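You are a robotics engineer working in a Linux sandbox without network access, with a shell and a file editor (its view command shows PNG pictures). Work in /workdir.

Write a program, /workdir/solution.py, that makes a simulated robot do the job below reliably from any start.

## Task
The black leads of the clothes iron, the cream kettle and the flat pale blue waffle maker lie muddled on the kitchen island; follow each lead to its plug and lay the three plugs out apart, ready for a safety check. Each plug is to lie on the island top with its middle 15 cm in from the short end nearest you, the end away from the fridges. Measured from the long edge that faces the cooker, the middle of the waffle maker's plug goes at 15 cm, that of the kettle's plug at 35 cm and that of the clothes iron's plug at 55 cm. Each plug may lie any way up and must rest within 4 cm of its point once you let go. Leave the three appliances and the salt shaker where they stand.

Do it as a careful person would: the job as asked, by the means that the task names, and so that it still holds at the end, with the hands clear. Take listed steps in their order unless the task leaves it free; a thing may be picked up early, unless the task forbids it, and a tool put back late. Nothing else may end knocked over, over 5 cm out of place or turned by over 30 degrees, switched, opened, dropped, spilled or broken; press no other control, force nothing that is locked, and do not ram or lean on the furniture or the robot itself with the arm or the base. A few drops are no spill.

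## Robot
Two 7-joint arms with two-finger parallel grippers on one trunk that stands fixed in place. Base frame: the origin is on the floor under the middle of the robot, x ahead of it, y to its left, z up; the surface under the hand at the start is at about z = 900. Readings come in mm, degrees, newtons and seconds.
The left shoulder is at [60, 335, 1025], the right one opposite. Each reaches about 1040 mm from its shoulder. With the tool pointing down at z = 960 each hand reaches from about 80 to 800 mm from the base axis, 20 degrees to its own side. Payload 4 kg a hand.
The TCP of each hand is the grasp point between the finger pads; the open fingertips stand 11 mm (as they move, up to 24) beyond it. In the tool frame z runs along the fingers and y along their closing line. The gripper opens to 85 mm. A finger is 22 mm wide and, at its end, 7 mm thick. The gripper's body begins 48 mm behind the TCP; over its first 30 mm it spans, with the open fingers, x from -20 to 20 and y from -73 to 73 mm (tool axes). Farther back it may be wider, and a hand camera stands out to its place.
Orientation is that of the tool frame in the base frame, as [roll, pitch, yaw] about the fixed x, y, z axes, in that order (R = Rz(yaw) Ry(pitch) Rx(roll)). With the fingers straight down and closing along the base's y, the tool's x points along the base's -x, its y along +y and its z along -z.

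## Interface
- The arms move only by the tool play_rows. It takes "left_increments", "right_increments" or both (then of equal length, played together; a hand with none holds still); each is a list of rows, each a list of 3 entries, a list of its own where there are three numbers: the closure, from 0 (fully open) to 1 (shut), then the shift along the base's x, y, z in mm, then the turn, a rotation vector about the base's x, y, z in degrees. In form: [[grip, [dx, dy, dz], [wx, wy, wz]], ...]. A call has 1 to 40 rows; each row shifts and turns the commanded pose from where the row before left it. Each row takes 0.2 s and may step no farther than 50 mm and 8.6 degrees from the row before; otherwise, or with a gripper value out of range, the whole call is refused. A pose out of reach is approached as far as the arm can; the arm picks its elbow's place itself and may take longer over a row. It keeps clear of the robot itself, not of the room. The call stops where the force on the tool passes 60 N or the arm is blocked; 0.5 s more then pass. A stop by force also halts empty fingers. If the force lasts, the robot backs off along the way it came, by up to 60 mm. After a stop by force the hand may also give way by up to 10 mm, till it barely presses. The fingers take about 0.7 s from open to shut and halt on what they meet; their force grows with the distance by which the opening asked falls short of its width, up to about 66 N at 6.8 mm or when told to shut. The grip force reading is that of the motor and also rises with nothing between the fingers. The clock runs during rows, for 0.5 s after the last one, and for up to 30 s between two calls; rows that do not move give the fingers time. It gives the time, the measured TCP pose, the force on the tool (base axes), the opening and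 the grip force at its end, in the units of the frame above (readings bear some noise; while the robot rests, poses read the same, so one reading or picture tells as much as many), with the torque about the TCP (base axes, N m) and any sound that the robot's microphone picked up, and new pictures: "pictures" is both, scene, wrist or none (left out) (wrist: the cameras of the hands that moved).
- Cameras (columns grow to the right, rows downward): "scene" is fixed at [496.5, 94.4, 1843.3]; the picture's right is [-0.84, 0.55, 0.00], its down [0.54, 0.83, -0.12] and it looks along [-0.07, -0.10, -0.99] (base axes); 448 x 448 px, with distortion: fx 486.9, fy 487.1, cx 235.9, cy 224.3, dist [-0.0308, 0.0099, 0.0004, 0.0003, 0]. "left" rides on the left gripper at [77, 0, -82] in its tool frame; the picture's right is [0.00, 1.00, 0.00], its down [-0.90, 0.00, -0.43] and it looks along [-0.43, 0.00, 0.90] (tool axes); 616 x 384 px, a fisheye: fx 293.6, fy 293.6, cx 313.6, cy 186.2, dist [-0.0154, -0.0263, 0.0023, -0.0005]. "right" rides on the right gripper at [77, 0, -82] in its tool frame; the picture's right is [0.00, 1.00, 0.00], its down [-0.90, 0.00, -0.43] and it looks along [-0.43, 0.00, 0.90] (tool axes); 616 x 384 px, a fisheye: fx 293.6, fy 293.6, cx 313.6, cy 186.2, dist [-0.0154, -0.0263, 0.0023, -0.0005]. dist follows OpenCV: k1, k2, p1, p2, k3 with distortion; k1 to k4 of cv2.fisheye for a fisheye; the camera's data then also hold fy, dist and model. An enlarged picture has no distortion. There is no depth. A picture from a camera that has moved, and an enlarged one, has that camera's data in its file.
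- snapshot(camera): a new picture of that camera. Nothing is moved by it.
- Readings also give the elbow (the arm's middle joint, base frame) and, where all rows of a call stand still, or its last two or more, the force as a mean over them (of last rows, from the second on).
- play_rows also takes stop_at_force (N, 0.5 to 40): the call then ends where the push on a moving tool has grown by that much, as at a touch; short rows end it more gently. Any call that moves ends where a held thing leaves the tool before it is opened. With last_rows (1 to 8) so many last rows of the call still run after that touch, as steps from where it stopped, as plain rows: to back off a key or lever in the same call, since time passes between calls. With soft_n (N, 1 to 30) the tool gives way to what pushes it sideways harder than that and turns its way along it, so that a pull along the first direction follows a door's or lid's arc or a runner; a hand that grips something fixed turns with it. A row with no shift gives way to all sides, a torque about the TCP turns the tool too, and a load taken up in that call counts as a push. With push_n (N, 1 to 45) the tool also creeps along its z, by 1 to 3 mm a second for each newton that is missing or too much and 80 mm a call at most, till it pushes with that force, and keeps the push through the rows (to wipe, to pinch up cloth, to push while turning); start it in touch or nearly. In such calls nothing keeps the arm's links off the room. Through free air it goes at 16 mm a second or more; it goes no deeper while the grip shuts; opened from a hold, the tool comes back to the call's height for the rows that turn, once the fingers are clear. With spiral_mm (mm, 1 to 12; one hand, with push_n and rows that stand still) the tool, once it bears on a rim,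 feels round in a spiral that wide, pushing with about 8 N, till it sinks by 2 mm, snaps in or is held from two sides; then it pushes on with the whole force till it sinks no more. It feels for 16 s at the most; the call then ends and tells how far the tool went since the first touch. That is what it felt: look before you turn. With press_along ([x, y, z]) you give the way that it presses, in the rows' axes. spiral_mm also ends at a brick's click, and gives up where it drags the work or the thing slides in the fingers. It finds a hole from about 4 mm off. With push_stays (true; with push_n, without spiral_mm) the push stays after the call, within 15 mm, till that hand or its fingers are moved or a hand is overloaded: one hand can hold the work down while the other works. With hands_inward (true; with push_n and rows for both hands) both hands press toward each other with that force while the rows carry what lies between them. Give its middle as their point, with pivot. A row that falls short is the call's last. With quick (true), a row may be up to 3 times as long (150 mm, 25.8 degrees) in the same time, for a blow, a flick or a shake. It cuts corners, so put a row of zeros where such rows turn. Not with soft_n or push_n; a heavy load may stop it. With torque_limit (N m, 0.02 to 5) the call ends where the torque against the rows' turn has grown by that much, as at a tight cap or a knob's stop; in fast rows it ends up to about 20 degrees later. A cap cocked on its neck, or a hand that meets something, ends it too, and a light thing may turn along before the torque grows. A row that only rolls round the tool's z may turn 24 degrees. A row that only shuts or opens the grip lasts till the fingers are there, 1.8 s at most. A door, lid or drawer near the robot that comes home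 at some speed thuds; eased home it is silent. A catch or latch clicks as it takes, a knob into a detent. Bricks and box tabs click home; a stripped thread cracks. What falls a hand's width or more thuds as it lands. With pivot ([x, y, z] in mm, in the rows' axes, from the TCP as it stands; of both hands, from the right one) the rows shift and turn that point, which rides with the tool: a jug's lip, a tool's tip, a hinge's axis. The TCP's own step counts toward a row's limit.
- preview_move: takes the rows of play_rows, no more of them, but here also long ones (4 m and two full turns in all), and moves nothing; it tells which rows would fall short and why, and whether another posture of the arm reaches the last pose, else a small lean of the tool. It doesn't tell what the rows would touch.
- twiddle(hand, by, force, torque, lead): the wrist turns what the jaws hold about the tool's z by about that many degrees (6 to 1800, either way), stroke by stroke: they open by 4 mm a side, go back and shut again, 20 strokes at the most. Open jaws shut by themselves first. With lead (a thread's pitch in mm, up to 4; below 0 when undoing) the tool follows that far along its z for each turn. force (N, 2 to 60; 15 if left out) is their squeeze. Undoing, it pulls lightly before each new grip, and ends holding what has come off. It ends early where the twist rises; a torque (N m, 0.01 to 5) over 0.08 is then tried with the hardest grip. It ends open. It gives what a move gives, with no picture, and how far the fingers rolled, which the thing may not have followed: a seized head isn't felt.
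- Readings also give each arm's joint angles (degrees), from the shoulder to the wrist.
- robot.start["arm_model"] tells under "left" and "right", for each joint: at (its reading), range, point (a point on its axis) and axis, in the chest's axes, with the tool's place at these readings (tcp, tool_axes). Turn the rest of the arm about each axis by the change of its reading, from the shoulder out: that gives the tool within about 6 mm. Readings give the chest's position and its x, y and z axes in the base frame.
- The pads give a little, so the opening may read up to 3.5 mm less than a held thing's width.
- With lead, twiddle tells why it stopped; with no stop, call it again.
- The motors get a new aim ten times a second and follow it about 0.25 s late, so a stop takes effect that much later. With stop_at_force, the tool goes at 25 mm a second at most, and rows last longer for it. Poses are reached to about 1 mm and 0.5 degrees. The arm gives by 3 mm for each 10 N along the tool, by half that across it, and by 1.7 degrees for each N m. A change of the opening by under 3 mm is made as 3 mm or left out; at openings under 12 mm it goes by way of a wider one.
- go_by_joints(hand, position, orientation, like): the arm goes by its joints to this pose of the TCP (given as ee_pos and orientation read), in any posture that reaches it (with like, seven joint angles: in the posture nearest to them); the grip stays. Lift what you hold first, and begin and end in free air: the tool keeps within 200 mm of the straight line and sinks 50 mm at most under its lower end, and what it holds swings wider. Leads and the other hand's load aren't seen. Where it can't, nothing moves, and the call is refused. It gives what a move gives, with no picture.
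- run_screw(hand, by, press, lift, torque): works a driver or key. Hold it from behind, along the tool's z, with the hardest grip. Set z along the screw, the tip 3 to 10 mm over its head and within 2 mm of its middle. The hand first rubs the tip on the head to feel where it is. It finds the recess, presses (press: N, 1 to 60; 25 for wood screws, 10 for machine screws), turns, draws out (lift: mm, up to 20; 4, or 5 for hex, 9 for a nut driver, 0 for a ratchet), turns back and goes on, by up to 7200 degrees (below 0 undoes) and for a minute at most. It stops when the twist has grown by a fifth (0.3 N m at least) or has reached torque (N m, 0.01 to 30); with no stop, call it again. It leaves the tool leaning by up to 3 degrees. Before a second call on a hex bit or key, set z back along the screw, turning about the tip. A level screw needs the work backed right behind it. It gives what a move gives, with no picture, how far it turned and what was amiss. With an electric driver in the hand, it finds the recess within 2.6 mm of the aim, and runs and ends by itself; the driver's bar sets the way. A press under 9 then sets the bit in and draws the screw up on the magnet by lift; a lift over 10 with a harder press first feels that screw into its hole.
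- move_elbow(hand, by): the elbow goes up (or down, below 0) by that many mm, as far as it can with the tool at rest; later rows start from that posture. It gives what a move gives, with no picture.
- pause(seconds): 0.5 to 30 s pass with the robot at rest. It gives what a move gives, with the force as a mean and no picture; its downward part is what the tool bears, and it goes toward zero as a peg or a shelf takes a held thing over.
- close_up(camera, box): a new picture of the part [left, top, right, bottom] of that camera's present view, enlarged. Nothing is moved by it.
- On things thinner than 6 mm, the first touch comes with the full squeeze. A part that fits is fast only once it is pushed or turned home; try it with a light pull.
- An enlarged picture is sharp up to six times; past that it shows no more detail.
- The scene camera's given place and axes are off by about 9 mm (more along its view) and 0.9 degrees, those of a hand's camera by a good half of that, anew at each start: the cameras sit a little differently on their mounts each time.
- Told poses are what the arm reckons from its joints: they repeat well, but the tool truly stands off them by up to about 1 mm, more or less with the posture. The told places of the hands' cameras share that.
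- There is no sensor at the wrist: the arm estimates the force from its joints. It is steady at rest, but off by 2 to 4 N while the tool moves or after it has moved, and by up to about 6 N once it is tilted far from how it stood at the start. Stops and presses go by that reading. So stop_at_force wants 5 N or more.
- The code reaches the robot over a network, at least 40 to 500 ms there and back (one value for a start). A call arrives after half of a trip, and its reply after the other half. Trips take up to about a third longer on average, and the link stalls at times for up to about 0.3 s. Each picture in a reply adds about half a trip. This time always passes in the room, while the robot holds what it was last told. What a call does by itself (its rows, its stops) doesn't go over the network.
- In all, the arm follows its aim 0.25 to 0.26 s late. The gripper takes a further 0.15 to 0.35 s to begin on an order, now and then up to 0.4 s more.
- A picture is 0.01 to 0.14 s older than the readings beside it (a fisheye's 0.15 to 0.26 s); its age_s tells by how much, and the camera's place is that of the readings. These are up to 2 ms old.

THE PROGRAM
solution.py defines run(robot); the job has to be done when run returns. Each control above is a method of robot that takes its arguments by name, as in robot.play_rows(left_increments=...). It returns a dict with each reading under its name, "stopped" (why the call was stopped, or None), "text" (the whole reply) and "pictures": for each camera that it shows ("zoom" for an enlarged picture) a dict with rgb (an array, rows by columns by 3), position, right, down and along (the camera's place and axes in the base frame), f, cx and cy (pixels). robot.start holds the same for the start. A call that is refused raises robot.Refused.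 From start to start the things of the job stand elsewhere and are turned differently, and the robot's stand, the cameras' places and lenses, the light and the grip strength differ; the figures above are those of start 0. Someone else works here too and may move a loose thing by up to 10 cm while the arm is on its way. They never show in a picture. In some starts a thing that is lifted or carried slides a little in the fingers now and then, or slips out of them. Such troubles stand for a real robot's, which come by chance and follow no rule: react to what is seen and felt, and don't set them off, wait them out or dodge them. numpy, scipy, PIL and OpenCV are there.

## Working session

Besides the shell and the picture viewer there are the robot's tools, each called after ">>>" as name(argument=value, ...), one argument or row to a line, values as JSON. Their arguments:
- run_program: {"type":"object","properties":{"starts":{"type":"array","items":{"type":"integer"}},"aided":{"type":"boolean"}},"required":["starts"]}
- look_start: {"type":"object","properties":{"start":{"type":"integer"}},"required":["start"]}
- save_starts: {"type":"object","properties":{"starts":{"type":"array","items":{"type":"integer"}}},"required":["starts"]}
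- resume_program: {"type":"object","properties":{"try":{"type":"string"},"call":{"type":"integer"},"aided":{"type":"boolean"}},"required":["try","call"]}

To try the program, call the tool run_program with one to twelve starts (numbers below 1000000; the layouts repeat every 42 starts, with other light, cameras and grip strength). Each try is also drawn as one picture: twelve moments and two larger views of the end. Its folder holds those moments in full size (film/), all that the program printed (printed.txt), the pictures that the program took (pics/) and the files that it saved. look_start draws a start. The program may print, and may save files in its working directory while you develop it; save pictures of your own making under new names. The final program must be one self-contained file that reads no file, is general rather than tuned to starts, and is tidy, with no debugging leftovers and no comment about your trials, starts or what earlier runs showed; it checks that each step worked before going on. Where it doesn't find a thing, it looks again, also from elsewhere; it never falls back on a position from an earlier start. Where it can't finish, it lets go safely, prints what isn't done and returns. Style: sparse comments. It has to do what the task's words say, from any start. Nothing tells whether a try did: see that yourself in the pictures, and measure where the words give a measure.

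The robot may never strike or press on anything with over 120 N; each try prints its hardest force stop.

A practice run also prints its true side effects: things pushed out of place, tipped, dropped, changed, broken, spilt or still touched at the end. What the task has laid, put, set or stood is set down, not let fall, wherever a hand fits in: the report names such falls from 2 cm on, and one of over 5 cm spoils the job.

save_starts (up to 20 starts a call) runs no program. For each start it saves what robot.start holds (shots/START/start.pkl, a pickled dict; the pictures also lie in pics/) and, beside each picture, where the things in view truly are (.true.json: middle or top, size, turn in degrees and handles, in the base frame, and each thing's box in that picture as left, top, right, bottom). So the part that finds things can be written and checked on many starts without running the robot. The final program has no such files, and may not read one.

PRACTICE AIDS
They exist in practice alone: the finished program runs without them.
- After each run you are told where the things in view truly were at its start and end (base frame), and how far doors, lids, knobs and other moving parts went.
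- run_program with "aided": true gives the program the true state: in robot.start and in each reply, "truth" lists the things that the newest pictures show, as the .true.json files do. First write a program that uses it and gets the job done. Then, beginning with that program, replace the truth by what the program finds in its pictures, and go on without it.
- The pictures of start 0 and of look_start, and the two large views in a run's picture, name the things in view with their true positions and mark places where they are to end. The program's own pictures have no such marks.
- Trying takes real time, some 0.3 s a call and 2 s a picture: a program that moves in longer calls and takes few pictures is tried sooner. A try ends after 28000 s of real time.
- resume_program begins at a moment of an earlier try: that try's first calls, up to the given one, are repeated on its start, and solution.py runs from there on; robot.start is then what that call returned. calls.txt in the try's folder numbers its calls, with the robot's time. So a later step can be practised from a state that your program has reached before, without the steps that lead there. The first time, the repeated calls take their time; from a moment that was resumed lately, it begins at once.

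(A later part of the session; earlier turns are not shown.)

```bash
cd /workdir/dev; cat vision.py room.py
```

```text
import copy
import itertools

import cv2
import numpy as np
from scipy import ndimage, optimize, spatial
from scipy.spatial.transform import Rotation

log = print  #dbg
TOP = 900.0
LEAD_RADIUS = 3.5
KETTLE_HEIGHT = 245.0
FINGER = np.array([(85, 42), (150, 36), (200, 125), (280, 125), (280, 220), (140, 220), (85, 120)])


def turn(degrees):
    return Rotation.from_rotvec(degrees, degrees=True).as_matrix()


def unit(v):
    return v / (np.linalg.norm(v, axis=-1, keepdims=True) + 1e-12)


def norm(v):
    return np.linalg.norm(v, axis=-1)


def disc(radius):
    return cv2.getStructuringElement(cv2.MORPH_ELLIPSE, (2 * radius + 1, 2 * radius + 1))


def lookup(image, x, y, outside):
    return ndimage.map_coordinates(image, [y, x], order=1, cval=outside)


class View:
    """A picture with its camera, and the outline of all that is black in it."""

    def __init__(self, picture, camera, mounts):
        self.picture, self.camera, self.mounts = picture, camera, mounts
        self.rgb = picture["rgb"].astype(np.float32)
        self.nudge = np.zeros(6)
        self.place()
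        self._classify()

    def place(self):
        told = Rotation.from_matrix([self.picture[k] for k in ("right", "down", "along")]).as_matrix()
        error = self.mounts[self.camera] + self.nudge
        self.eye = np.asarray(self.picture["position"]) + error[:3] @ told
        self.axes = turn(error[3:]).T @ told

    def pixel(self, points):
        """Column, row and millimetres per pixel."""
        p = self.picture
        x, y, z = np.moveaxis((points - self.eye) @ self.axes.T, -1, 0)
        r = np.hypot(x, y) + 1e-9
        if p.get("model") == "fisheye":
            k, t = p["dist"], np.arctan2(r, z).clip(max=1.3)
            s = t * t
            gain, far = t * (1 + s * (k[0] + s * (k[1] + s * (k[2] + s * k[3])))) / r, np.hypot(r, z)
        else:
            k, far = p.get("dist", (0, 0)), z.clip(min=1)
            s = ((r / far) ** 2).clip(max=1)
            gain = (1 + s * (k[0] + s * k[1])) / far
        return p["cx"] + p["f"] * gain * x, p["cy"] + p.get("fy", p["f"]) * gain * y, far / p["f"]

    def _classify(self):
        """Colours are judged against the wood, so that light and colour cast drop out."""
        rgb = cv2.GaussianBlur(self.rgb, (0, 0), 0.6)
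        red, _, blue = cv2.split(rgb)
        warm = cv2.GaussianBlur(red - blue, (0, 0), 0.8)
        wood = (warm > 0.25 * red) & (red > 45)
        wood.flat[0] = True
        usual = np.median(rgb[wood], 0)
        r, g, b = cv2.split(np.log((cv2.GaussianBlur(rgb, (0, 0), 0.8) + 3) / (usual + 3)))
        self.blue = ((g - r > 0.3) & (2 * g - r - b > 0.065) & (g > -0.5)).astype(np.float32)
        self.wood = ((b - r < 0.3) & (g > -0.9)).astype(np.float32)
        self.cream = ((b > 0.45) & (b - r > 0.25) & (g - r < 0.36)).astype(np.float32)

        def around(image):
            weight = cv2.GaussianBlur(wood.astype(np.float32), (0, 0), 9) + 1e-3
            return (cv2.GaussianBlur(image * wood, (0, 0), 9) + 1e-3 * np.median(image[wood])) / weight

        black = np.maximum(0.62 - red / (cv2.morphologyEx(red, cv2.MORPH_CLOSE, disc(9)) + 1), 0.4 - red / around(red))
        grey = np.minimum(0.3 - warm / around(warm), 0.85 - (red + warm.clip(min=0) * 8) / (usual[0] + 40))
        grey = np.maximum.reduce([grey, np.minimum(b - r - 0.66, g + 0.5), np.minimum(g - r - around(g - r) - 0.15, around(g) - g + 0.1)])
        grey[cv2.dilate(cv2.morphologyEx(self.blue, cv2.MORPH_OPEN, disc(1)), disc(2)) > 0] = -0.2
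        mask = (cv2.resize(np.maximum(black, grey), None, fx=2, fy=2, interpolation=cv2.INTER_CUBIC) > 0).astype(np.uint8)
        self.open = np.ones_like(red)
        if self.picture.get("model") == "fisheye":
            for side in (-1, 1):
                cv2.fillPoly(self.open, [np.int32(FINGER * (side, 1) + (self.picture["cx"], self.picture["cy"]))], 0)
        self.black = mask[::2, ::2] * self.open
        mask = np.pad(mask | (self.open.repeat(2, 0).repeat(2, 1) == 0), 40, constant_values=1)
        inside, outside = (cv2.distanceTransform(m, cv2.DIST_L2, 5) for m in (mask, 1 - mask))
        self.outline = cv2.GaussianBlur(inside - outside, (0, 0), 0.8) / 2

    def shows(self, kind, points):
        x, y, _ = self.pixel(points)
        return lookup(getattr(self, kind), x, y, 0.0)

    def behind(self, kettle, points):
        ray = self.eye - points
        ray = ray[..., :2] * ((TOP + KETTLE_HEIGHT - points[..., 2:]) / ray[..., 2:]).clip(0, 1)
        offset = kettle - points[..., :2]
        along = ((offset * ray).sum(-1) / ((ray * ray).sum(-1) + 1e-9)).clip(0, 1)
        return (along > 0) & (norm(offset - ray * along[..., None]) < 80)

    def within(self, points, kettle=None):
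        """How far (mm) points lie inside the outline; what the view can't see counts as inside."""
        x, y, scale = self.pixel(points)
        depth = lookup(self.outline, 2 * x + 40.5, 2 * y + 40.5, 20.0) * scale
        return depth if kettle is None else np.where(self.behind(kettle, points), 20.0, depth)

    def on_plane(self, x, y, z):
        """Points at height z behind pixels of an enlarged picture."""
        p = self.picture
        rays = np.stack([(x - p["cx"]) / p["f"], (y - p["cy"]) / p["f"], np.ones_like(x)], -1) @ self.axes
        return self.eye + rays * ((z - self.eye[2]) / rays[..., 2])[..., None]


def calibrate(views, overview, wanted, kettle, first):
    """Shift and turn the cameras until the leads' centre lines agree in all views."""
    mounts = overview.mounts
    ridge = overview.outline[40:-40, 40:-40]
    y, x = np.nonzero((ridge > 0.5) & (ridge > cv2.dilate(ridge, disc(2)) - 0.15) & (cv2.dilate(ridge, disc(14)) < ridge + 1))
    x, y = x / 2 - 0.25, y / 2 - 0.25
    seeds = overview.on_plane(x, y, TOP + 10)
    keep = wanted(seeds) & (overview.within(seeds) < LEAD_RADIUS + 1.5)
    keep = np.flatnonzero(keep)[np.unique(seeds[keep, :2] // 6, axis=0, return_index=True)[1]]
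    if len(keep) < 30:
        return None
    x, y = x[keep], y[keep]
    hands = [v for v in views if v.camera != "scene"]

    def best_heights(tolerance, heights, shift=0.0):
        points = overview.on_plane(x[:, None], y[:, None], TOP + heights) + shift
        misses = sum(np.log1p(((LEAD_RADIUS - v.within(points)).clip(0, 25) / tolerance) ** 2) for v in hands)
        return points[np.arange(len(x)), misses.argmin(1)], misses.min(1)

    if first:
        shifts = [np.array([a, b, 0.0]) for a in range(-36, 37, 6) for b in range(-36, 37, 6)]
        shift = min(shifts, key=lambda s: best_heights(7.0, np.array([4.0, 14, 26]), s)[1].sum())
        mounts["scene"][:3] += overview.axes @ shift
    names = list(mounts)
    size = 6 * (len(names) + len(views))
    spread = np.concatenate([np.array([3.5, 3.5, 6, 0.35, 0.35, 0.35]) * (2 if n == "scene" else 1) for n in names]
                            + [np.repeat([0.4, 0.06] if v.camera != "scene" else [0.01, 0.01], 3) for v in views])
    if not first:
        spread[:6 * len(names)] /= 20
    error = np.concatenate([mounts[n] for n in names] + [v.nudge for v in views])
    prior = np.zeros(size) if first else error.copy()
    for view in views:
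        view.place()
    for tolerance in (6, 4, 2.5, 1.5, 1, 1) if first else (1.5, 1):
        points, misses = best_heights(tolerance, np.arange(-6.0, 70, 1.5))
        points = points[misses <= np.percentile(misses, 85)]
        for _ in range(5):
            by_point = np.zeros((len(points), len(views), 3))
            by_camera = np.zeros((len(points), len(views), size))
            residual = np.zeros((len(points), len(views)))
            for i, view in enumerate(views):
                around = view.within(points[:, None] + 0.3 * np.vstack([np.zeros(3), np.eye(3), -np.eye(3)]), kettle)
                slope, ray = (around[:, 1:4] - around[:, 4:]) / 0.6, unit(points - view.eye)
                slope -= ray * (slope * ray).sum(1, keepdims=True)
                miss = (LEAD_RADIUS - 1.2 - around[:, 0]).clip(min=0) + 0.8 * norm(slope)
                weight = (around[:, 0] < LEAD_RADIUS + 0.8) * (norm(slope) < 2) / np.hypot(tolerance, miss)
                residual[:, i], by_point[:, i] = weight * miss, weight[:, None] * unit(slope)
                lever = np.hstack([by_point[:, i] @ view.axes.T,
                                   np.radians(np.cross(points - view.eye, by_point[:, i])) @ view.axes.T])
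                for block in (names.index(view.camera), len(names) + i):
                    by_camera[:, i, 6 * block:6 * block + 6] = -lever
            inverse = np.linalg.inv(by_point.transpose(0, 2, 1) @ by_point + np.eye(3) * 0.02 / tolerance ** 2)
            solve = inverse @ by_point.transpose(0, 2, 1)
            free = by_camera - by_point @ (solve @ by_camera)
            matrix = np.einsum("kvi,kvj->ij", free, by_camera, optimize=True) + np.diag(spread ** -2.0)
            pull = np.einsum("kvi,kv->i", free, residual) + (prior - error) / spread ** 2
            step = np.linalg.solve(matrix, pull)
            points = points + (solve @ (residual - by_camera @ step)[..., None])[..., 0]
            error += step
            for owner, values in zip([mounts[n] for n in names] + [v.nudge for v in views], error.reshape(-1, 6)):
                owner[:] = values
            for view in views:
                view.place()
    return float(np.median(np.min([v.within(points, kettle) for v in views], 0)))


class Hull:
    """How deep each point near the island top lies inside the black outlines of all views."""

    CELL = 2.0
    LOW = np.array([-40.0, -40.0, -6.0])
    SHAPE = (124, 196, 38)

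    def __init__(self, views, island, kettle):
        self.views, self.island, self.kettle = views, island, kettle
        coarse = np.indices(self.SHAPE).reshape(3, -1).T
        near = coarse[self.measure(self.LOW + self.CELL * (2 * coarse + 0.5), -4.5) > -4.5]
        fine = (2 * near[:, None] + np.indices((2, 2, 2)).reshape(3, -1).T).reshape(-1, 3)
        self.grid = np.full(2 * np.array(self.SHAPE), -4.0, np.float32)
        self.grid[tuple(fine.T)] = self.measure(self.LOW + self.CELL * fine, -4.0).clip(min=-4)

    def measure(self, points, floor=-30.0):
        """One view alone counts for little, as a highlight may break a lead's outline in it."""
        world = self.island.to_base(points.reshape(-1, 3))
        least, second = np.full((2, len(world)), 20.0)
        live = np.arange(len(world))
        for view in self.views:
            depth = view.within(world[live], self.kettle)
            second[live] = np.minimum(second[live], np.maximum(least[live], depth))
            least[live] = np.minimum(least[live], depth)
            live = live[second[live] > floor]
        depth = np.maximum((least + second) / 2, np.minimum(second - 1.5, 1.0) + 0.15 * least.clip(max=0))
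        return np.where(second > floor, depth, floor).reshape(points.shape[:-1])

    def witnesses(self, points):
        """In how many views the points lie near a black outline, not hidden or lost in a wide black patch."""
        world = self.island.to_base(points)
        return sum(view.within(world, self.kettle) < 19 for view in self.views)

    def at(self, points):
        index = np.moveaxis((points - self.LOW) / self.CELL, -1, 0)
        return ndimage.map_coordinates(self.grid, index.reshape(3, -1), order=1, cval=-4.0).reshape(index.shape[1:])

    def cells(self, least):
        index = np.argwhere(self.grid >= least)
        return self.LOW + self.CELL * index, self.grid[tuple(index.T)]


class Island:
    """Axes at the near corner: u in from the short end, v in from the cooker's edge, z up."""

    def __init__(self, corner, heading):
        self.origin, self.heading = np.array([*corner, TOP]), heading
        self.axes = turn([0, 0, heading]).T

    def to_base(self, points):
        return self.origin + np.asarray(points) @ self.axes

    def from_base(self, points):
        return (points - self.origin) @ self.axes.T


from vision import *


def colours(view, points):
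    """Colours at the points; NaN where they are out of the picture."""
    x, y, _ = view.pixel(points)
    return np.stack([lookup(view.rgb[..., k], x, y, np.nan) for k in range(3)], -1)


def find_island(views, guess, reach, swing):
    """The short end and the cooker's edge are the innermost long, straight lines on the top."""
    offsets = np.arange(-reach - 4, reach + 101, 2.0)

    def edge(frame, across, stretch):
        points = np.zeros((len(offsets), len(stretch), 3))
        points[..., across], points[..., 1 - across] = offsets[:, None], stretch
        contrast = []
        for view in views:
            colour = np.log(colours(view, frame.to_base(points)) + 20)
            contrast.append(np.tanh((norm(colour[2:] - colour[:-2]) / 0.16) ** 2))
        contrast = np.hstack(contrast)
        line = np.nansum(contrast, 1) / (np.isfinite(contrast).sum(1) + 10)
        score = [line[i] - 0.8 * line[i + 6:i + 48].max() for i in range(reach + 2)]
        best = np.argmax(score)
        near = slice(max(best - 3, 0), best + 4)
        weight = (line[near] - 0.7 * line[best]).clip(min=0) + 1e-9
        return offsets[1:][near] @ weight / weight.sum(), score[best], line[best]

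    found = []
    for heading in guess.heading + np.linspace(-swing, swing, 41 if swing > 5 else 13):
        frame = Island(guess.origin[:2], heading)
        u, end, a = edge(frame, 0, np.arange(60.0, 640, 8))
        v, side, b = edge(frame, 1, u + np.arange(10.0, 380, 6))
        found.append((end + side + a + b, min(end, side), Island(frame.to_base([u, v, 0])[:2], heading)))
    return max(found, key=lambda f: f[0])[1:]


def circle(count):
    angles = np.linspace(0, 2 * np.pi, count, endpoint=False)
    return np.column_stack([np.cos(angles), np.sin(angles), np.zeros(count)])


def grid(*axes):
    return np.stack(np.meshgrid(*axes, indexing="ij"), -1).astype(float)


def find_kettle(views, guess, reach):
    """The axis of the circle along which the cream body meets the black base, and how plain that is."""
    centre, ring = np.array([*guess, TOP]), circle(36)
    for reach, step, band in ((reach, 6, 8), (8, 1, 4)):
        centres = centre + grid(*[np.arange(-reach, reach + 1, step)] * 2, [0]).reshape(-1, 3)
        score = np.zeros(len(centres))
        for view in views:
            facing = ring[ring @ unit(view.eye - centre) > -0.15]
            cream = view.shows("cream", centres[:, None] + (78 - band) * facing + (0, 0, 30 + band))
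            score += (cream * view.shows("black", centres[:, None] + (78 + band) * facing + (0, 0, 30 - band))).sum(1)
        centre = centres[score >= 0.97 * score.max()].mean(0)
    return centre[:2], score.max()


def kettle_points(views, kettle):
    """Points on the body, the black handle and the spout opposite it."""
    ring, heights = circle(36), grid([0], [0], np.arange(10, KETTLE_HEIGHT, 12)).reshape(-1, 1, 3) + (*kettle, TOP)
    grip = heights[8:15] + 125 * ring
    handle = ring[sum(2 * v.shows("black", grip) - v.shows("open", grip) for v in views).sum(0).argmax()]
    parts = [heights + 79 * ring, heights[:2] + 90 * ring, heights[-1] + 40 * ring]
    parts += [heights[4:] + r * turn([0, 0, a]) @ handle for r in (100, 120, 140) for a in (-10, 0, 10)]
    parts += [heights[-5:] - r * handle for r in (95, 110)]
    return np.vstack([part.reshape(-1, 3) for part in parts])


def find_blue(views, island, kettle):
    """Points that fill the waffle maker, and the other blue things (the iron)."""
    points = island.to_base(grid(np.arange(100, 560, 5), np.arange(-20, 720, 5), np.arange(15, 130, 10)))
    wood, blue = (sum(v.shows(kind, points) * ~v.behind(kettle, points) for v in views) for kind in ("wood", "blue"))
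    solid = np.logical_and.accumulate(wood < 0.9, 2) & (blue[..., :3].min(2) > 1.5)[..., None]
    labels, count = ndimage.label(ndimage.binary_opening(solid[..., 2] & (norm(points[:, :, 0, :2] - kettle) > 95)))
    if not count:
        return None
    largest = labels == np.bincount(labels[labels > 0]).argmax()
    return points[solid & largest[..., None]], points[solid & ((labels > 0) & ~largest)[..., None]]
```

```bash
cd /workdir/dev; cat leads.py
```

```text
from room import *

WIDTH = 700.0
BODY = np.array([18.0, 20.0, 11.5])
SLEEVE = np.array([0.0, -33.0, 1.0])
BALLS = np.array([(13 * x, 15 * y, 7 * z, 4.0 - 0.7 * (abs(x) + abs(y))) for x in (-1, 0, 1) for y in (-1, 0, 1) for z in (-1, 1)]
                 + [(0, y, 1, 3.4) for y in (-22, -24, -26, -28, -30)] + [(0, -34, 1, 1.5)])
BESIDE = np.array([(24 * x, y, z) for x in (-1, 1) for y in (-12, 12) for z in (0, 8)] + [(x, 26, 4) for x in (-12, 0, 12)]
                  + [(16 * x, -28, 4) for x in (-1, 1)] + [(14 * x, y, 22) for x in (-1, 1) for y in (-15, 15)])
STEP = 5.0
WAFFLE, KETTLE, IRON = range(3)
LENGTHS = (430.0, 320.0)


class Plug:
    """The body's centre and axes: x across, the sleeve along -y, z along the pins."""

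    def __init__(self, centre, axes, misfit):
        self.centre, self.axes, self.misfit = centre, axes, misfit
        self.lead, self.traced = None, False

    def points(self, local):
        return self.centre + local @ self.axes.T

    def curve(self):
        """The lead from its far end to the plug's centre."""
        return np.vstack([self.lead[::2][::-1], self.centre])

    def distance(self, points):
        return norm((np.abs((points - self.centre) @ self.axes) - BODY).clip(min=0))


def fit_plug(hull, centre):
    """Distinct poses in which body and sleeve lie within the outlines, the best first."""
    angles = [(roll, pitch, yaw) for roll in (0, -45, 45, 90) for pitch in range(-75, 90, 25) for yaw in range(0, 360, 20)]
    axes = Rotation.from_euler("yxz", angles, degrees=True).as_matrix()
    centres = np.tile(centre, (len(axes), 1))
    for keep, steps in ((200, 3), (60, 6), (60, 12)):
        for _ in range(steps):
            levers = BALLS[:, :3] @ axes.transpose(0, 2, 1)
            depth = hull.at((centres[:, None] + levers)[:, :, None] + np.vstack([np.zeros(3), np.eye(3)]) * 0.7)
            miss = (BALLS[:, 3] + 0.6 - depth[..., 0]).clip(min=0)
            slope = (depth[..., 1:] - depth[..., :1]) / 0.7 * (miss > 0)[..., None]
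            rows = np.concatenate([slope, np.radians(np.cross(levers, slope))], -1)
            across = rows.transpose(0, 2, 1)
            step = np.linalg.solve(across @ rows + np.diag([1, 1, 1, 0.1, 0.1, 0.1]), across @ miss[..., None])[..., 0]
            centres, axes = centres + step[:, :3], turn(step[:, 3:]) @ axes
        misfit = (miss ** 2).sum(1)
        best = np.argsort(misfit)[:keep]
        centres, axes, misfit = centres[best], axes[best], misfit[best]
    axes[axes[:, 2, 2] < 0] *= (-1, 1, -1)
    blur = (hull.at(centres[:, None] + BESIDE @ axes.transpose(0, 2, 1)) / 4 + 0.5).clip(0, 1).mean(1)
    misfit += 300 * blur ** 2
    poses = []
    for i in np.argsort(misfit):
        if misfit[i] < 1.3 * misfit.min() + 25 and all(axes[i, :, 1] @ pose.axes[:, 1] < 0.85 for pose in poses):
            poses.append(Plug(centres[i], axes[i], misfit[i]))
    return poses[:4]


def find_plugs(hull, clear):
    points, depth = hull.cells(6.0)
    keep = (clear(points) > 12) & (points[:, 2] > 8) & (points[:, 2] < 70)
    points, depth = points[keep], depth[keep]
    keep = hull.witnesses(points) >= 4
    points, depth = points[keep], depth[keep]
    found = []
    for _ in range(12):
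        if not len(points):
            break
        peak = points[depth.argmax()]
        poses = fit_plug(hull, points[(norm(points - peak) < 14) & (depth > depth.max() - 2.5)].mean(0))
        if poses[0].misfit < 130 and clear(poses[0].centre) > 10 and all(norm(poses[0].centre - other[0].centre) > 8 for other in found):
            found.append(poses)
        keep = (norm(points - peak) > 14) & (poses[0].distance(points) > 4)
        points, depth = points[keep], depth[keep]
    return sorted(found, key=lambda poses: poses[0].misfit)[:5]


class Tracer:
    """Follows the leads from the plugs through the hull, and picks the set that explains most of what is seen."""

    TURNS = np.vstack([np.zeros((1, 3))] + [np.tan(np.radians(a)) * circle(n) for a, n in ((8, 6), (18, 8), (33, 8))])[:, :2]

    def __init__(self, hull, kettle, waffle, solid):
        self.hull, self.kettle, self.solid = hull, kettle, spatial.cKDTree(solid)
        self.waffle = spatial.cKDTree(waffle[waffle[:, 2] < waffle[:, 2].min() + 1, :2])
        self.plugs = find_plugs(hull, self.clear)
        self.cores = [poses[0] for poses in self.plugs if poses[0].misfit < self.plugs[0][0].misfit + 40]
        crest = (hull.grid > 0.3) & (hull.grid > ndimage.maximum_filter(hull.grid, 3) - 0.5)
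        points = hull.LOW + hull.CELL * np.argwhere(crest & (ndimage.maximum_filter(hull.grid, 7) < 5.5))
        points = points[(self.clear(points) > 2) & (points[:, 2] > -1) & (hull.witnesses(points) >= 4)]
        for plug in self.cores:
            points = points[plug.distance(points) > 6]
        self.crest = spatial.cKDTree(points)
        marks = np.ones(len(points), bool)
        for i in np.argsort(-hull.at(points)):
            if marks[i]:
                marks[self.crest.query_ball_point(points[i], STEP)] = False
                marks[i] = True
        self.marks = points[marks]
        self.mark_tree, self.nothing = spatial.cKDTree(self.marks), np.zeros(len(self.marks), bool)

    def inland(self, points):
        u, v = points[..., 0], points[..., 1]
        return np.minimum.reduce([u, v, WIDTH - v, self.kettle[0] + 20 - u])

    def clear(self, points):
        """The distance from the appliances and from the rim of the place where the plugs lie."""
        kettle = norm(points[..., :2] - self.kettle) - np.where(points[..., 2] < 26, 90, 76)
        solid = self.solid.query(points, distance_upper_bound=40)[0] - 20 * (points[..., 0] > self.kettle[0] - 45)
        return np.minimum.reduce([self.inland(points), kettle, solid])

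    def follow(self, paths, heading, cost):
        """Beam search; gives (cost, start, path) for the paths that reach each appliance."""
        start, ends, paths = np.arange(len(paths)), ([], [], []), paths[:, None]
        for count in range(280):
            side = unit(np.cross(heading, (0.01, 0.02, 1)))
            turns = self.TURNS @ np.stack([side, np.cross(heading, side)], 1)
            parent = np.repeat(np.arange(len(paths)), len(self.TURNS))
            heading, bend = unit(heading[:, None] + turns).reshape(-1, 3), np.arctan(norm(turns)).ravel()
            tip = paths[parent, -1] + STEP * heading
            depth = self.hull.at(tip)
            cost = cost[parent] + 9 * bend ** 2 + 0.25 * (2.2 - depth).clip(min=0) ** 2 + 0.1 * (2.5 - tip[:, 2]).clip(min=0) ** 2
            cost += 0.3 * (self.crest.query(tip, distance_upper_bound=3.0)[0] > 3)
            radius = norm(tip[:, :2] - self.kettle)
            cost += np.minimum(90 - radius, np.maximum(25 - tip[:, 2], 80 - radius)).clip(min=0) ** 2 * 0.1
            for plug in self.cores:
                cost += 0.2 * (BODY - np.abs((tip - plug.centre) @ plug.axes)).min(1).clip(min=0) ** 2
            order = np.argsort(cost)
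            order = order[(cost[order] < cost[order[0]] + 45) & (depth[order] > -3.5)]
            state = np.column_stack([tip[order] // 2.5, np.round(heading[order] * 4), start[parent[order]] % 4])
            order = order[np.sort(np.unique(state @ np.sqrt([2, 3, 5, 7, 11, 13, 17]), return_index=True)[1])]
            cell = (tip[order] // 10) @ (1e4, 1e2, 1)
            by_cell = np.argsort(cell, kind="stable")
            rank = np.arange(len(cell)) - np.searchsorted(cell[by_cell], cell[by_cell])
            order = order[np.sort(by_cell[rank < 10])][:500]
            if count > 4:
                order = order[norm(paths[parent[order], :-3] - tip[order, None]).min(1) > 5]
            if not len(order):
                break
            tip, heading, cost, start = tip[order], heading[order], cost[order], start[parent[order]]
            paths = np.concatenate([paths[parent[order]], tip[:, None]], 1)
            inward = (heading[:, :2] * unit(self.kettle - tip[:, :2])).sum(1)
            toward = self.waffle.query((tip + 8 * heading)[:, :2], distance_upper_bound=4)[0]
            arrivals = ((toward < 3.6) & (tip[:, 2] < 50), (radius[order] < 93) & (tip[:, 2] < 20) & (inward > 0.7),
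                        (self.inland(tip) < 0) & (count > 5))
            odd = [10 * np.log1p(((STEP * (count + 2) - length) / 20) ** 2) for length in LENGTHS]
            extras = (odd[WAFFLE], odd[KETTLE] + 30 * (1 - inward) + 0.04 * (tip[:, 2] - 11) ** 2, 25.0 * (radius[order] < 105))
            for kind, (arrived, total) in enumerate(zip(arrivals, [cost + extra for extra in extras])):
                ends[kind].extend((total[i], start[i], paths[i]) for i in np.flatnonzero(arrived)[:12])
            going = (self.inland(tip) > -12) & (radius[order] > 76) & (toward > 3.6)
            if not going.any():
                break
            paths, heading, cost, start = paths[going], heading[going], cost[going], start[going]
        return ends

    def distinct(self, ends):
        """The best paths along different routes, each with the marks that it explains."""
        if not ends:
            return []
        nearest = self.mark_tree.query(np.vstack([end[2] for end in ends]), k=4, distance_upper_bound=4.6)[1]
        covered = np.zeros((len(ends), len(self.marks) + 1), bool)
        covered[np.repeat(np.arange(len(ends)), [len(end[2]) for end in ends])[:, None], nearest] = True
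        covered, (cost, start) = covered[:, :-1], np.array([end[:2] for end in ends]).T
        routes = []
        for worth, apart in ((0.3, 5), (1.2, 5), (0.3, 20), (1.2, 20)):
            score = cost - worth * covered.sum(1)
            for _ in range(7):
                best = score.argmin()
                routes.append(best)
                score[(start == start[best]) & ((covered ^ covered[best]).sum(1) <= apart)] = np.inf
        return [(*ends[i], covered[i]) for i in set(routes)]

    def routes(self, poses):
        """For each appliance, the likely routes from this plug; a straight line stands in where none is found."""
        sleeves = np.array([pose.points(SLEEVE) for pose in poses])
        ends = self.follow(sleeves, np.array([-pose.axes[:, 1] for pose in poses]), np.array([0.4 * pose.misfit for pose in poses]))
        outlets = (self.waffle.data[self.waffle.query(sleeves[0, :2])[1]], self.kettle - (90, 0), (0, sleeves[0, 1]))
        return [self.distinct(found) + [(110 + 0.4 * poses[0].misfit, 0, np.array([sleeves[0], (*outlet, 5)]), self.nothing)]
                for found, outlet in zip(ends, outlets)]

    def solve(self):
        """Every way to name the plugs: (cost, the three plugs, the stretch of lead that only passes through)."""
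        options = [self.routes(poses) for poses in self.plugs] + [[[(200.0, 0, None, self.nothing)]] * 3] * 3
        rim = self.marks[self.inland(self.marks) < 12]
        through = [(0.0, 0, np.zeros((0, 3)), self.nothing)]
        if len(rim):
            ends = self.follow(np.repeat(rim, 16, 0), np.tile(circle(16), (len(rim), 1)), np.zeros(16 * len(rim)))
            through += self.distinct([(cost, 0, path) for cost, _, path in ends[IRON]])
        results = []
        for picks in itertools.permutations(range(max(len(self.plugs), 3)), 3):
            found = [self.plugs[i] if i < len(self.plugs) else None for i in picks]
            if any(norm(a[0].centre - b[0].centre) < 22 for a, b in itertools.combinations(filter(None, found), 2)):
                continue
            sets = [options[i][kind] for kind, i in enumerate(picks)] + [through]
            covers = [np.array([route[3] for route in routes], np.float32) for routes in sets]
            index = np.ix_(*[range(len(routes)) for routes in sets])
            total = sum((np.array([route[0] for route in routes]) - 1.5 * cover.sum(1))[i] for routes, cover, i in zip(sets, covers, index))
            for a, b in itertools.combinations(range(4), 2):
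                total = total + 2.5 * (covers[a] @ covers[b].T)[index[a], index[b]]
            chosen = [routes[i] for routes, i in zip(sets, np.unravel_index(total.argmin(), total.shape))]
            plugs = [poses and copy.copy(poses[route[1]]) for poses, route in zip(found, chosen)]
            for plug, route in zip(plugs, chosen):
                if plug:
                    plug.lead, plug.traced = route[2], len(route[2]) > 2
            results.append((float(total.min()), plugs, chosen[3][2]))
        return sorted(results, key=lambda result: result[0])
```

```bash
cd /workdir/dev; cat arms.py plan.py
```

```text
from leads import *

SIDE = {"left": 1, "right": -1}
DOWN = np.diag([-1.0, 1.0, -1.0])
PARK = {"left": np.array([420.0, 540, 1120, 250, 0, 0]), "right": np.array([420.0, -540, 1120, -75, 0, 0])}
# Balls (x, y, z, radius in tool axes) that cover the fingers, the wrist and the camera.
HAND = np.array([(0, side * y, z, r) for side in (-1, 1) for y, z, r in ((36, 0, 13), (40, -25, 16), (50, -55, 23))]
                + [(0, 0, -75, 32), (0, 0, -115, 45), (0, 0, -160, 48), (0, 0, -220, 48), (0, 0, -300, 55),
                   (77, 0, -82, 27), (50, 0, -110, 25), (58, -28, -165, 28), (58, 28, -165, 28)], float)


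def wrap(degrees):
    return (degrees + 180) % 360 - 180


def bearing(v):
    return np.degrees(np.arctan2(v[..., 1], v[..., 0]))


def tool_axes(pose):
    """A pose is x, y, z, the unwrapped yaw, and the lean as a turn about the base's x and y."""
    flat = np.reshape(pose, (-1, 6))
    return (turn(flat[:, [4, 5, 3]] * (1, 1, 0)) @ turn(flat[:, 3:4] * (0, 0, 1)) @ DOWN).reshape(*pose.shape[:-1], 3, 3)


def shoulder(hand):
    return np.array([60.0, 335 * SIDE[hand], 1025])


def middle_yaw(hand, position):
    return bearing(position - shoulder(hand)) + 180 * SIDE[hand]


def pose_of(hand, position, axes, roll=0.0):
    """The pose with these axes for which the last joint stands nearest to `roll`."""
    pivot = np.cross((0, 0, -1.0), axes[..., 2])
    lean = unit(pivot) * np.degrees(np.arctan2(norm(pivot), -axes[..., 2, 2]))[..., None]
    near = middle_yaw(hand, position) - SIDE[hand] * roll
    yaw = near + wrap(bearing((turn(-lean) @ axes @ DOWN)[..., 0]) - near)
    return np.concatenate([position, yaw[..., None], lean[..., :2]], -1)


def drawn_back(pose, distance):
    return pose - distance * np.concatenate([tool_axes(pose)[..., 2], 0 * pose[..., 3:]], -1)


def strain(hand, pose):
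    """0 for poses that the arm takes easily, about 1 at its limits."""
    axes = tool_axes(pose)
    reach = pose[..., :3] - 309.5 * axes[..., 2] - shoulder(hand)
    span, out = norm(reach), unit(reach)
    along = (421 ** 2 - 314 ** 2 + span ** 2) / (2 * span)
    elbow = along[..., None] * out + np.sqrt((421 ** 2 - along ** 2).clip(min=0))[..., None] * unit((0, 0, 1) - out * out[..., 2:])
    forearm = unit(reach - elbow)
    bend, hinge = np.degrees(np.arccos((forearm * axes[..., 2]).sum(-1))), np.cross(forearm, axes[..., 2])
    near = SIDE[hand] * (middle_yaw(hand, pose[..., :3]) - pose[..., 3])
    roll = np.degrees(np.arctan2((np.cross(hinge, axes[..., 1]) * axes[..., 2]).sum(-1), (hinge * axes[..., 1]).sum(-1)))
    roll = near + wrap(180 + SIDE[hand] * roll - near)
    return np.maximum.reduce([(span - 715) / 15, (bend - 105) / 10, (25 - bend) / 10, (abs(roll) - 155) / 15, 0 * span])


def hand_balls(pose):
    return pose[..., None, :3] + HAND[:, :3] @ np.swapaxes(tool_axes(pose), -1, -2)


def between(poses, count):
    return np.vstack([np.linspace(a, b, count) for a, b in zip(poses, poses[1:])])


def finger_tip(opening):
    """How far the fingertips stand beyond the TCP."""
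    return 24 - 13 * (opening / 85) ** 2.2


class Arms:
    def __init__(self, robot):
        self.robot, self.reading = robot, robot.start
        self.closure = {hand: 0.0 for hand in SIDE}

    def pose(self, hand):
        axes = Rotation.from_euler("xyz", self.reading[hand + "_orientation"], degrees=True).as_matrix()
        return pose_of(hand, np.array(self.reading[hand + "_ee_pos"]), axes, self.reading[hand + "_joint angles"][6])

    def still(self, hand, count):
        return [[self.closure[hand], [0, 0, 0], [0, 0, 0]]] * count

    def rows(self, hand, way, step=45.0, swing=8.0):
        poses = [self.pose(hand)]
        for target in way:
            change = target - poses[-1]
            count = int(np.ceil(max(norm(change[:3]) / step, (abs(change[3]) + norm(change[4:])) / swing, 1)))
            poses.extend(np.linspace(poses[-1], target, count + 1)[1:])
        poses = np.array(poses)
        axes = tool_axes(poses)
        turns = Rotation.from_matrix(axes[1:] @ axes[:-1].transpose(0, 2, 1)).as_rotvec(degrees=True)
        return [[self.closure[hand], shift.tolist(), w.tolist()] for shift, w in zip(np.diff(poses[:, :3], axis=0), turns)]

    def play(self, rows, pictures=None, **options):
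        """Returns why the rows were stopped, or None."""
        count = max(map(len, rows.values()))
        rows = {hand + "_increments": own + self.still(hand, count - len(own)) for hand, own in rows.items()}
        for i in range(0, count, 40):
            if pictures and i + 40 >= count:
                options["pictures"] = pictures
            self.reading = self.robot.play_rows(**{name: own[i:i + 40] for name, own in rows.items()}, **options)
            if self.reading["stopped"]:
                log('   stopped', self.reading["stopped"][:150], [self.reading[h + '_force'] for h in SIDE])  #dbg
                break
        return self.reading["stopped"]

    def move(self, hand, way, step=45.0, swing=8.0, **options):
        return self.play({hand: self.rows(hand, way, step, swing)}, **options)

    def jaws(self, hand, opening):
        self.closure[hand] = float(np.clip(1 - opening / 85, 0, 1))
        self.play({hand: self.still(hand, 2)})
        return self.reading[hand + "_opening"]

    def arrived(self, hand, pose):
        return np.abs(self.pose(hand) - pose).max() < 5

    def unwind(self, hand):
        """The upper arm drifts round its own axis over many moves; this sets it back."""
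        joints = self.reading[hand + "_joint angles"]
        if abs(joints[2]) > 65:
            try:
                self.reading = self.robot.go_by_joints(
                    hand=hand, position=self.reading[hand + "_ee_pos"], orientation=self.reading[hand + "_orientation"],
                    like=[float(bearing(self.pose(hand)[:3] - shoulder(hand))), 14, 0, 80, 0, 86, joints[6]])
            except self.robot.Refused:
                pass
            log('   unwind', hand, np.round(joints), np.round(self.reading[hand + "_joint angles"]))  #dbg
from arms import *

NAMES = ("waffle maker", "kettle", "clothes iron")
GOALS = np.array([(150.0, 150), (150, 350), (150, 550)])
LIFT = 35.0
HOVER = 70.0


def crossings(first, second):
    """Where two curves cross, seen from above: the sense of each crossing and whether the first lies on top."""
    def cross(a, b):
        return a[..., 0] * b[..., 1] - a[..., 1] * b[..., 0]

    a, b, offset = np.diff(first, axis=0)[:, None], np.diff(second, axis=0)[None], second[None, :-1] - first[:-1, None]
    area = cross(a, b) + 1e-9
    s, t = cross(offset, b) / area, cross(offset, a) / area
    i, j = np.nonzero((s >= 0) & (s < 1) & (t >= 0) & (t < 1))
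    return np.sign(area[i, j]), s[i, j] * a[i, 0, 2] - t[i, j] * b[0, j, 2] > offset[i, j, 2]


def clasps(first, second):
    sense, above = crossings(first, second)
    return min(abs(sense[above].sum()), abs(sense[~above].sum()))


def winding(plug, heading):
    """How far the lead turns from `heading` on its way to the plug, loops included (its writhe, in degrees)."""
    curve = plug.curve()
    start = curve[0] - 30 * turn([0, 0, heading])[:, 0]
    curve = np.vstack([start - (0, 0, 1e5), start, curve, curve[-1] + (0, 0, 1e5)])
    rays = unit(curve[:, None] - curve[None])
    a, b, c, d = rays[:-1, :-1], rays[:-1, 1:], rays[1:, 1:], rays[1:, :-1]

    def solid_angle(p, q, r):
        return 2 * np.arctan2((p * np.cross(q, r)).sum(-1), 1 + (p * q + q * r + r * p).sum(-1))

    writhe = np.degrees(np.triu(solid_angle(a, b, c) + solid_angle(a, c, d), 2).sum())
    return writhe + wrap(bearing(plug.axes[:, 1]) - heading - writhe)


class Scene:
    """What a survey found, in the island's axes."""

    def __init__(self, island, solid, plugs, leads, strays):
        self.island, self.plugs, self.leads, self.strays = island, plugs, leads, strays
        self.solid = spatial.cKDTree(solid)
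        self.loose = spatial.cKDTree(np.vstack([leads, (0, 0, -1000)]))

    def crowding(self, poses):
        """Above 0 where the hand comes near an appliance, the top or a standing loop; about 1 at a touch."""
        balls = self.island.from_base(hand_balls(poses))
        hard = self.solid.query(balls, distance_upper_bound=90)[0] - HAND[:, 3]
        hard[..., 6:] = np.minimum(hard[..., 6:], balls[..., 6:, 2] - HAND[6:, 3] - 20)
        soft = (self.loose.query(balls[..., 4:, :], distance_upper_bound=70)[0] - HAND[4:, 3]).min(-1)
        return (1 - hard.min(-1) / 22).clip(min=0) ** 2 + 0.15 * (1 - soft / 8).clip(0, 2)

    def middle(self, kind):
        """The middle of body and pins; the pins' side is known where the plug stands on them."""
        plug = self.plugs[kind]
        standing = plug.axes[2, 2] > 0.5 and plug.centre[2] > 22
        return plug.points(np.array([0, 0, -9.5 * standing]))[:2]

    def error(self, kind):
        return norm(self.middle(kind) - GOALS[kind]) if self.plugs[kind] else np.inf

    def grips(self, kind):
        """Ways to take a plug, by its body or by its sleeve, as (cost, TCP, tool axes, width, opening)."""
        plug = self.plugs[kind]
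        x, y, z = plug.axes.T
        level = unit(np.cross(y, (0, 0, 1)))
        bodies = [other.points(BALLS[:, :3] * 1.1) for other in self.plugs if other and other is not plug]
        holds = [(abs(shift) * 0.5, (0, shift, 0), x, 36, 56) for shift in (0, -8, 8, 15)]
        holds += [(14, (0, -13, 0), z, 23, 60), (18, (0, -33, 1), level, 11, 32)]
        found = []
        for cost, local, across, width, opening in holds:
            leads = self.leads[norm(self.leads - plug.points(SLEEVE)) > (22 if width == 11 else 0)]
            others = np.vstack([leads, *bodies, self.strays])
            weight = np.r_[np.ones(len(others) - len(self.strays)), np.full(len(self.strays), 0.25)]
            spot = plug.points(np.array(local))
            near = norm(others - spot) < 100
            upright = unit((0, 0, -1) + across * across[2])
            for pitch, roll, depth in itertools.product(range(-40, 41, 10), (-8, 0, 8), (13, 7, 2)):
                along = turn(across * pitch) @ upright
                axes = np.column_stack([np.cross(across, along), across, along]) @ turn([roll, 0, 0])
                lean = np.degrees(np.arccos(-axes[2, 2]))
                tip = spot + axes[:, 2] * depth
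                floor = tip[2] - 11 * abs(axes[2, 0]) - (opening / 2 + 7) * abs(axes[2, 1])
                if lean > 48 or floor < 2:
                    continue
                a, b, c = ((others[near] - tip) @ axes).T
                pinch = np.minimum.reduce([18 - abs(a), abs(b) - width / 2 + 6, opening / 2 + 14 - abs(b), 7 - c])
                throat = np.minimum(16 - abs(a), -depth - c) * (abs(b) < width / 2)
                risk = max((weight[near] * (pinch.clip(0, 9) ** 2 + 2.5 * throat.clip(0, 6))), default=0)
                total = cost + risk + 0.7 * (13 - depth) + 0.5 * abs(roll) + 0.15 * lean
                found.append((total, tip - axes[:, 2] * finger_tip(width), axes, width, opening))
        return sorted(found, key=lambda grip: grip[0])

    def ways(self, kind, start, target, obstacles):
        """Paths over the top that keep off the appliances and the other plugs, and within the lead's reach."""
        side = turn([0, 0, 90])[:2, :2] @ unit(target - start)
        beside = [other + d * side for other in obstacles if norm(other - (start + target) / 2) < norm(target - start) / 2 + 70
                  for d in (-85, 85)]
        found = []
        for way in [[start, target]] + [[start, via, target] for via in beside + [(start + target) / 2 - (70, 0)]]:
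            points = between(way, 10)
            gaps = [norm(points - other) - 62 for other in obstacles]
            gaps.append(self.solid.query(np.column_stack([points, np.full(len(points), 60)]))[0] - 45)
            if kind != IRON:
                gaps.append(0.92 * (LENGTHS[kind] + 33) - norm(points - self.plugs[kind].lead[-1, :2]))
            gaps.append(np.minimum.reduce([points[:, 0], points[:, 1], WIDTH - points[:, 1]]) - 45)
            squeeze = sum((min(gap[0], 0) - gap.min()).clip(min=0) for gap in gaps)
            if squeeze < 40:
                found.append((0.02 * squeeze ** 2 + 0.015 * norm(np.diff(way, axis=0)).sum(), np.array(way)))
        return found

    def resting_places(self, kind):
        if kind == IRON:
            return []
        outlet = self.plugs[kind].lead[-1, :2]
        return [outlet + 0.7 * (LENGTHS[kind] + 33) * turn([0, 0, angle])[:2, 0] for angle in range(115, 246, 26)]

    def next_move(self, pending, effort):
        """The first of the series of carries that brings the plugs home with the fewest leads hooked together."""
        kinds = [kind for kind in range(3) if self.plugs[kind]]
        states, done = [(0.0, {kind: self.plugs[kind].curve() for kind in kinds}, frozenset(pending), None)], []
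        for height in 200 + 20 * np.arange(5):
            grown = {}
            for cost, curves, away, first in states:
                for kind in kinds:
                    start, rest = curves[kind][-1, :2], [curves[other] for other in kinds if other != kind]
                    pinned = sum((~crossings(curves[kind], curve)[1]).sum() for curve in rest)
                    price = cost + 12 + 2 * min(pinned, 2) + effort[kind] * (1 if first is None else 0.3)
                    for spot, target in enumerate([GOALS[kind]] + self.resting_places(kind)):
                        if norm(target - start) < (60 if spot else 0 if kind in away else np.inf):
                            continue
                        for toll, way in self.ways(kind, start, target, [curve[-1, :2] for curve in rest]):
                            after = {**curves, kind: np.vstack([curves[kind], np.column_stack([way, np.full(len(way), height)])])}
                            left = away | {kind} if spot else away - {kind}
                            state = price + toll, after, left, first or (kind, way, not spot)
                            score = state[0] + self.muddle(after)
                            key = left, tuple(int(curve[-1, 1]) for curve in after.values()), round(score - state[0])
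                            if not left:
                                done.append((score, state[3]))
                            if key not in grown or score + 17 * len(left) < grown[key][0]:
                                grown[key] = score + 17 * len(left), state
            bound = min((score for score, _ in done), default=np.inf)
            states = [state for _, state in sorted(grown.values(), key=lambda entry: entry[0])
                      if state[0] + 14 * max(len(state[2]), 1) < bound][:25]
        return min(done, key=lambda entry: entry[0]) if done else None

    @staticmethod
    def muddle(curves):
        ends = {kind: np.vstack([curve, (*curve[-1, :2], 500), (-500, GOALS[kind, 1], 500)]) for kind, curve in curves.items()}
        return sum(20 * clasps(curves[a], curves[b]) if b == IRON else 60 * clasps(ends[a], ends[b])
                   for a, b in itertools.combinations(curves, 2))

    def free_spot(self, kind, aim):
        """A spot close to the aim where no lead would lie under the plug."""
        staying = self.leads[spatial.cKDTree(self.plugs[kind].lead[:90]).query(self.leads)[0] > 4]
        if not len(staying):
            return aim
        offsets = np.vstack([(0, 0), 6 * circle(12)[:, :2], 12 * circle(12)[:, :2]])
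        gap = spatial.cKDTree(staying[:, :2]).query(aim + offsets)[0]
        return aim + offsets[(0.6 * norm(offsets) + (22 - gap).clip(min=0)).argmin()]

    def spins(self, kind, target):
        """Turns of the plug on its way, with their cost: a lead lies easy in one open bow, and springs back from a curl."""
        spins = np.arange(-300.0, 301, 15)
        plug = self.plugs[kind]
        if kind == IRON or not plug.traced:
            return spins, 0.15 * abs(spins)
        wound = winding(plug, bearing(target - plug.lead[-1, :2]))
        bow = abs(wound + spins)
        log('   wound %.0f' % wound)  #dbg
        return spins, 0.025 * abs(spins) + 0.25 * (bow - 115).clip(min=0) + 0.08 * (75 - bow).clip(min=0)

    def handling(self, kind, way, grips):
        """The hand and its poses from the grip to the release: (cost, hand, poses, width, opening)."""
        plug, island = self.plugs[kind], self.island
        spins, spin_cost = self.spins(kind, way[-1])
        share = np.r_[0, np.cumsum(norm(np.diff(way, axis=0)))]
        share = (share / max(share[-1], 1e-6))[:, None]
        cost, tcp, axes, width, opening = map(np.array, zip(*grips))
        pick, flip, spin, keep = (a.ravel() for a in np.meshgrid(np.arange(len(grips)), (0, 180), np.arange(len(spins)), (1, 0.5, 0)))
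        axes = island.axes.T @ axes[pick] @ turn(flip[:, None] * (0, 0, 1))
        best = None
        for hand in SIDE:
            first = pose_of(hand, island.to_base(tcp[pick]), axes)
            last = first.copy()
            last[:, 3] += spins[spin]
            last[:, 4:] = keep[:, None] * (turn(spins[spin, None] * (0, 0, 1))[:, :2, :2] @ first[:, 4:, None])[..., 0]
            change = island.axes @ tool_axes(last) @ axes.transpose(0, 2, 1) @ island.axes.T
            attitude = change @ plug.axes
            held = change @ (tcp[pick] - (*self.middle(kind), plug.centre[2]))[..., None]
            last[:, :3] = island.to_base((*way[-1], plug.centre[2]) + held[..., 0])
            roll, pitch = np.degrees(np.arcsin(attitude[:, 2, :2].clip(-1, 1))).T
            total = (cost[pick] + spin_cost[spin] + 0.5 * abs(roll - np.degrees(np.arcsin(plug.axes[2, 0])))
                     + 0.3 * (abs(pitch - 10) - 20).clip(min=0) + 0.05 * norm(last[:, 4:]) + 0.01 * abs(first[:, 3] - PARK[hand][3]))
            ends = np.stack([first, last], 1)
            total += 80 * np.maximum(strain(hand, drawn_back(ends, HOVER)), strain(hand, ends)).max(1)
            short = np.argsort(total)[:2500]
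            total[short] += 100 * self.crowding(ends[short]).max(1)
            for i in short[np.argsort(total[short])[:40]]:
                poses = first[i] + share * (last[i] - first[i]) + (0, 0, LIFT, 0, 0, 0)
                poses[:, :2] += (way - way[0] - share * (way[-1] - way[0])) @ island.axes[:2, :2]
                poses = np.vstack([first[i], poses, last[i]])
                swept = between([drawn_back(first[i], HOVER), *poses, drawn_back(last[i], HOVER)], 8)
                score = total[i] + 80 * strain(hand, swept).max() + 100 * self.crowding(swept).max()
                if best is None or score < best[0]:
                    best = score, hand, poses, width[pick[i]], opening[pick[i]]
        return best
```

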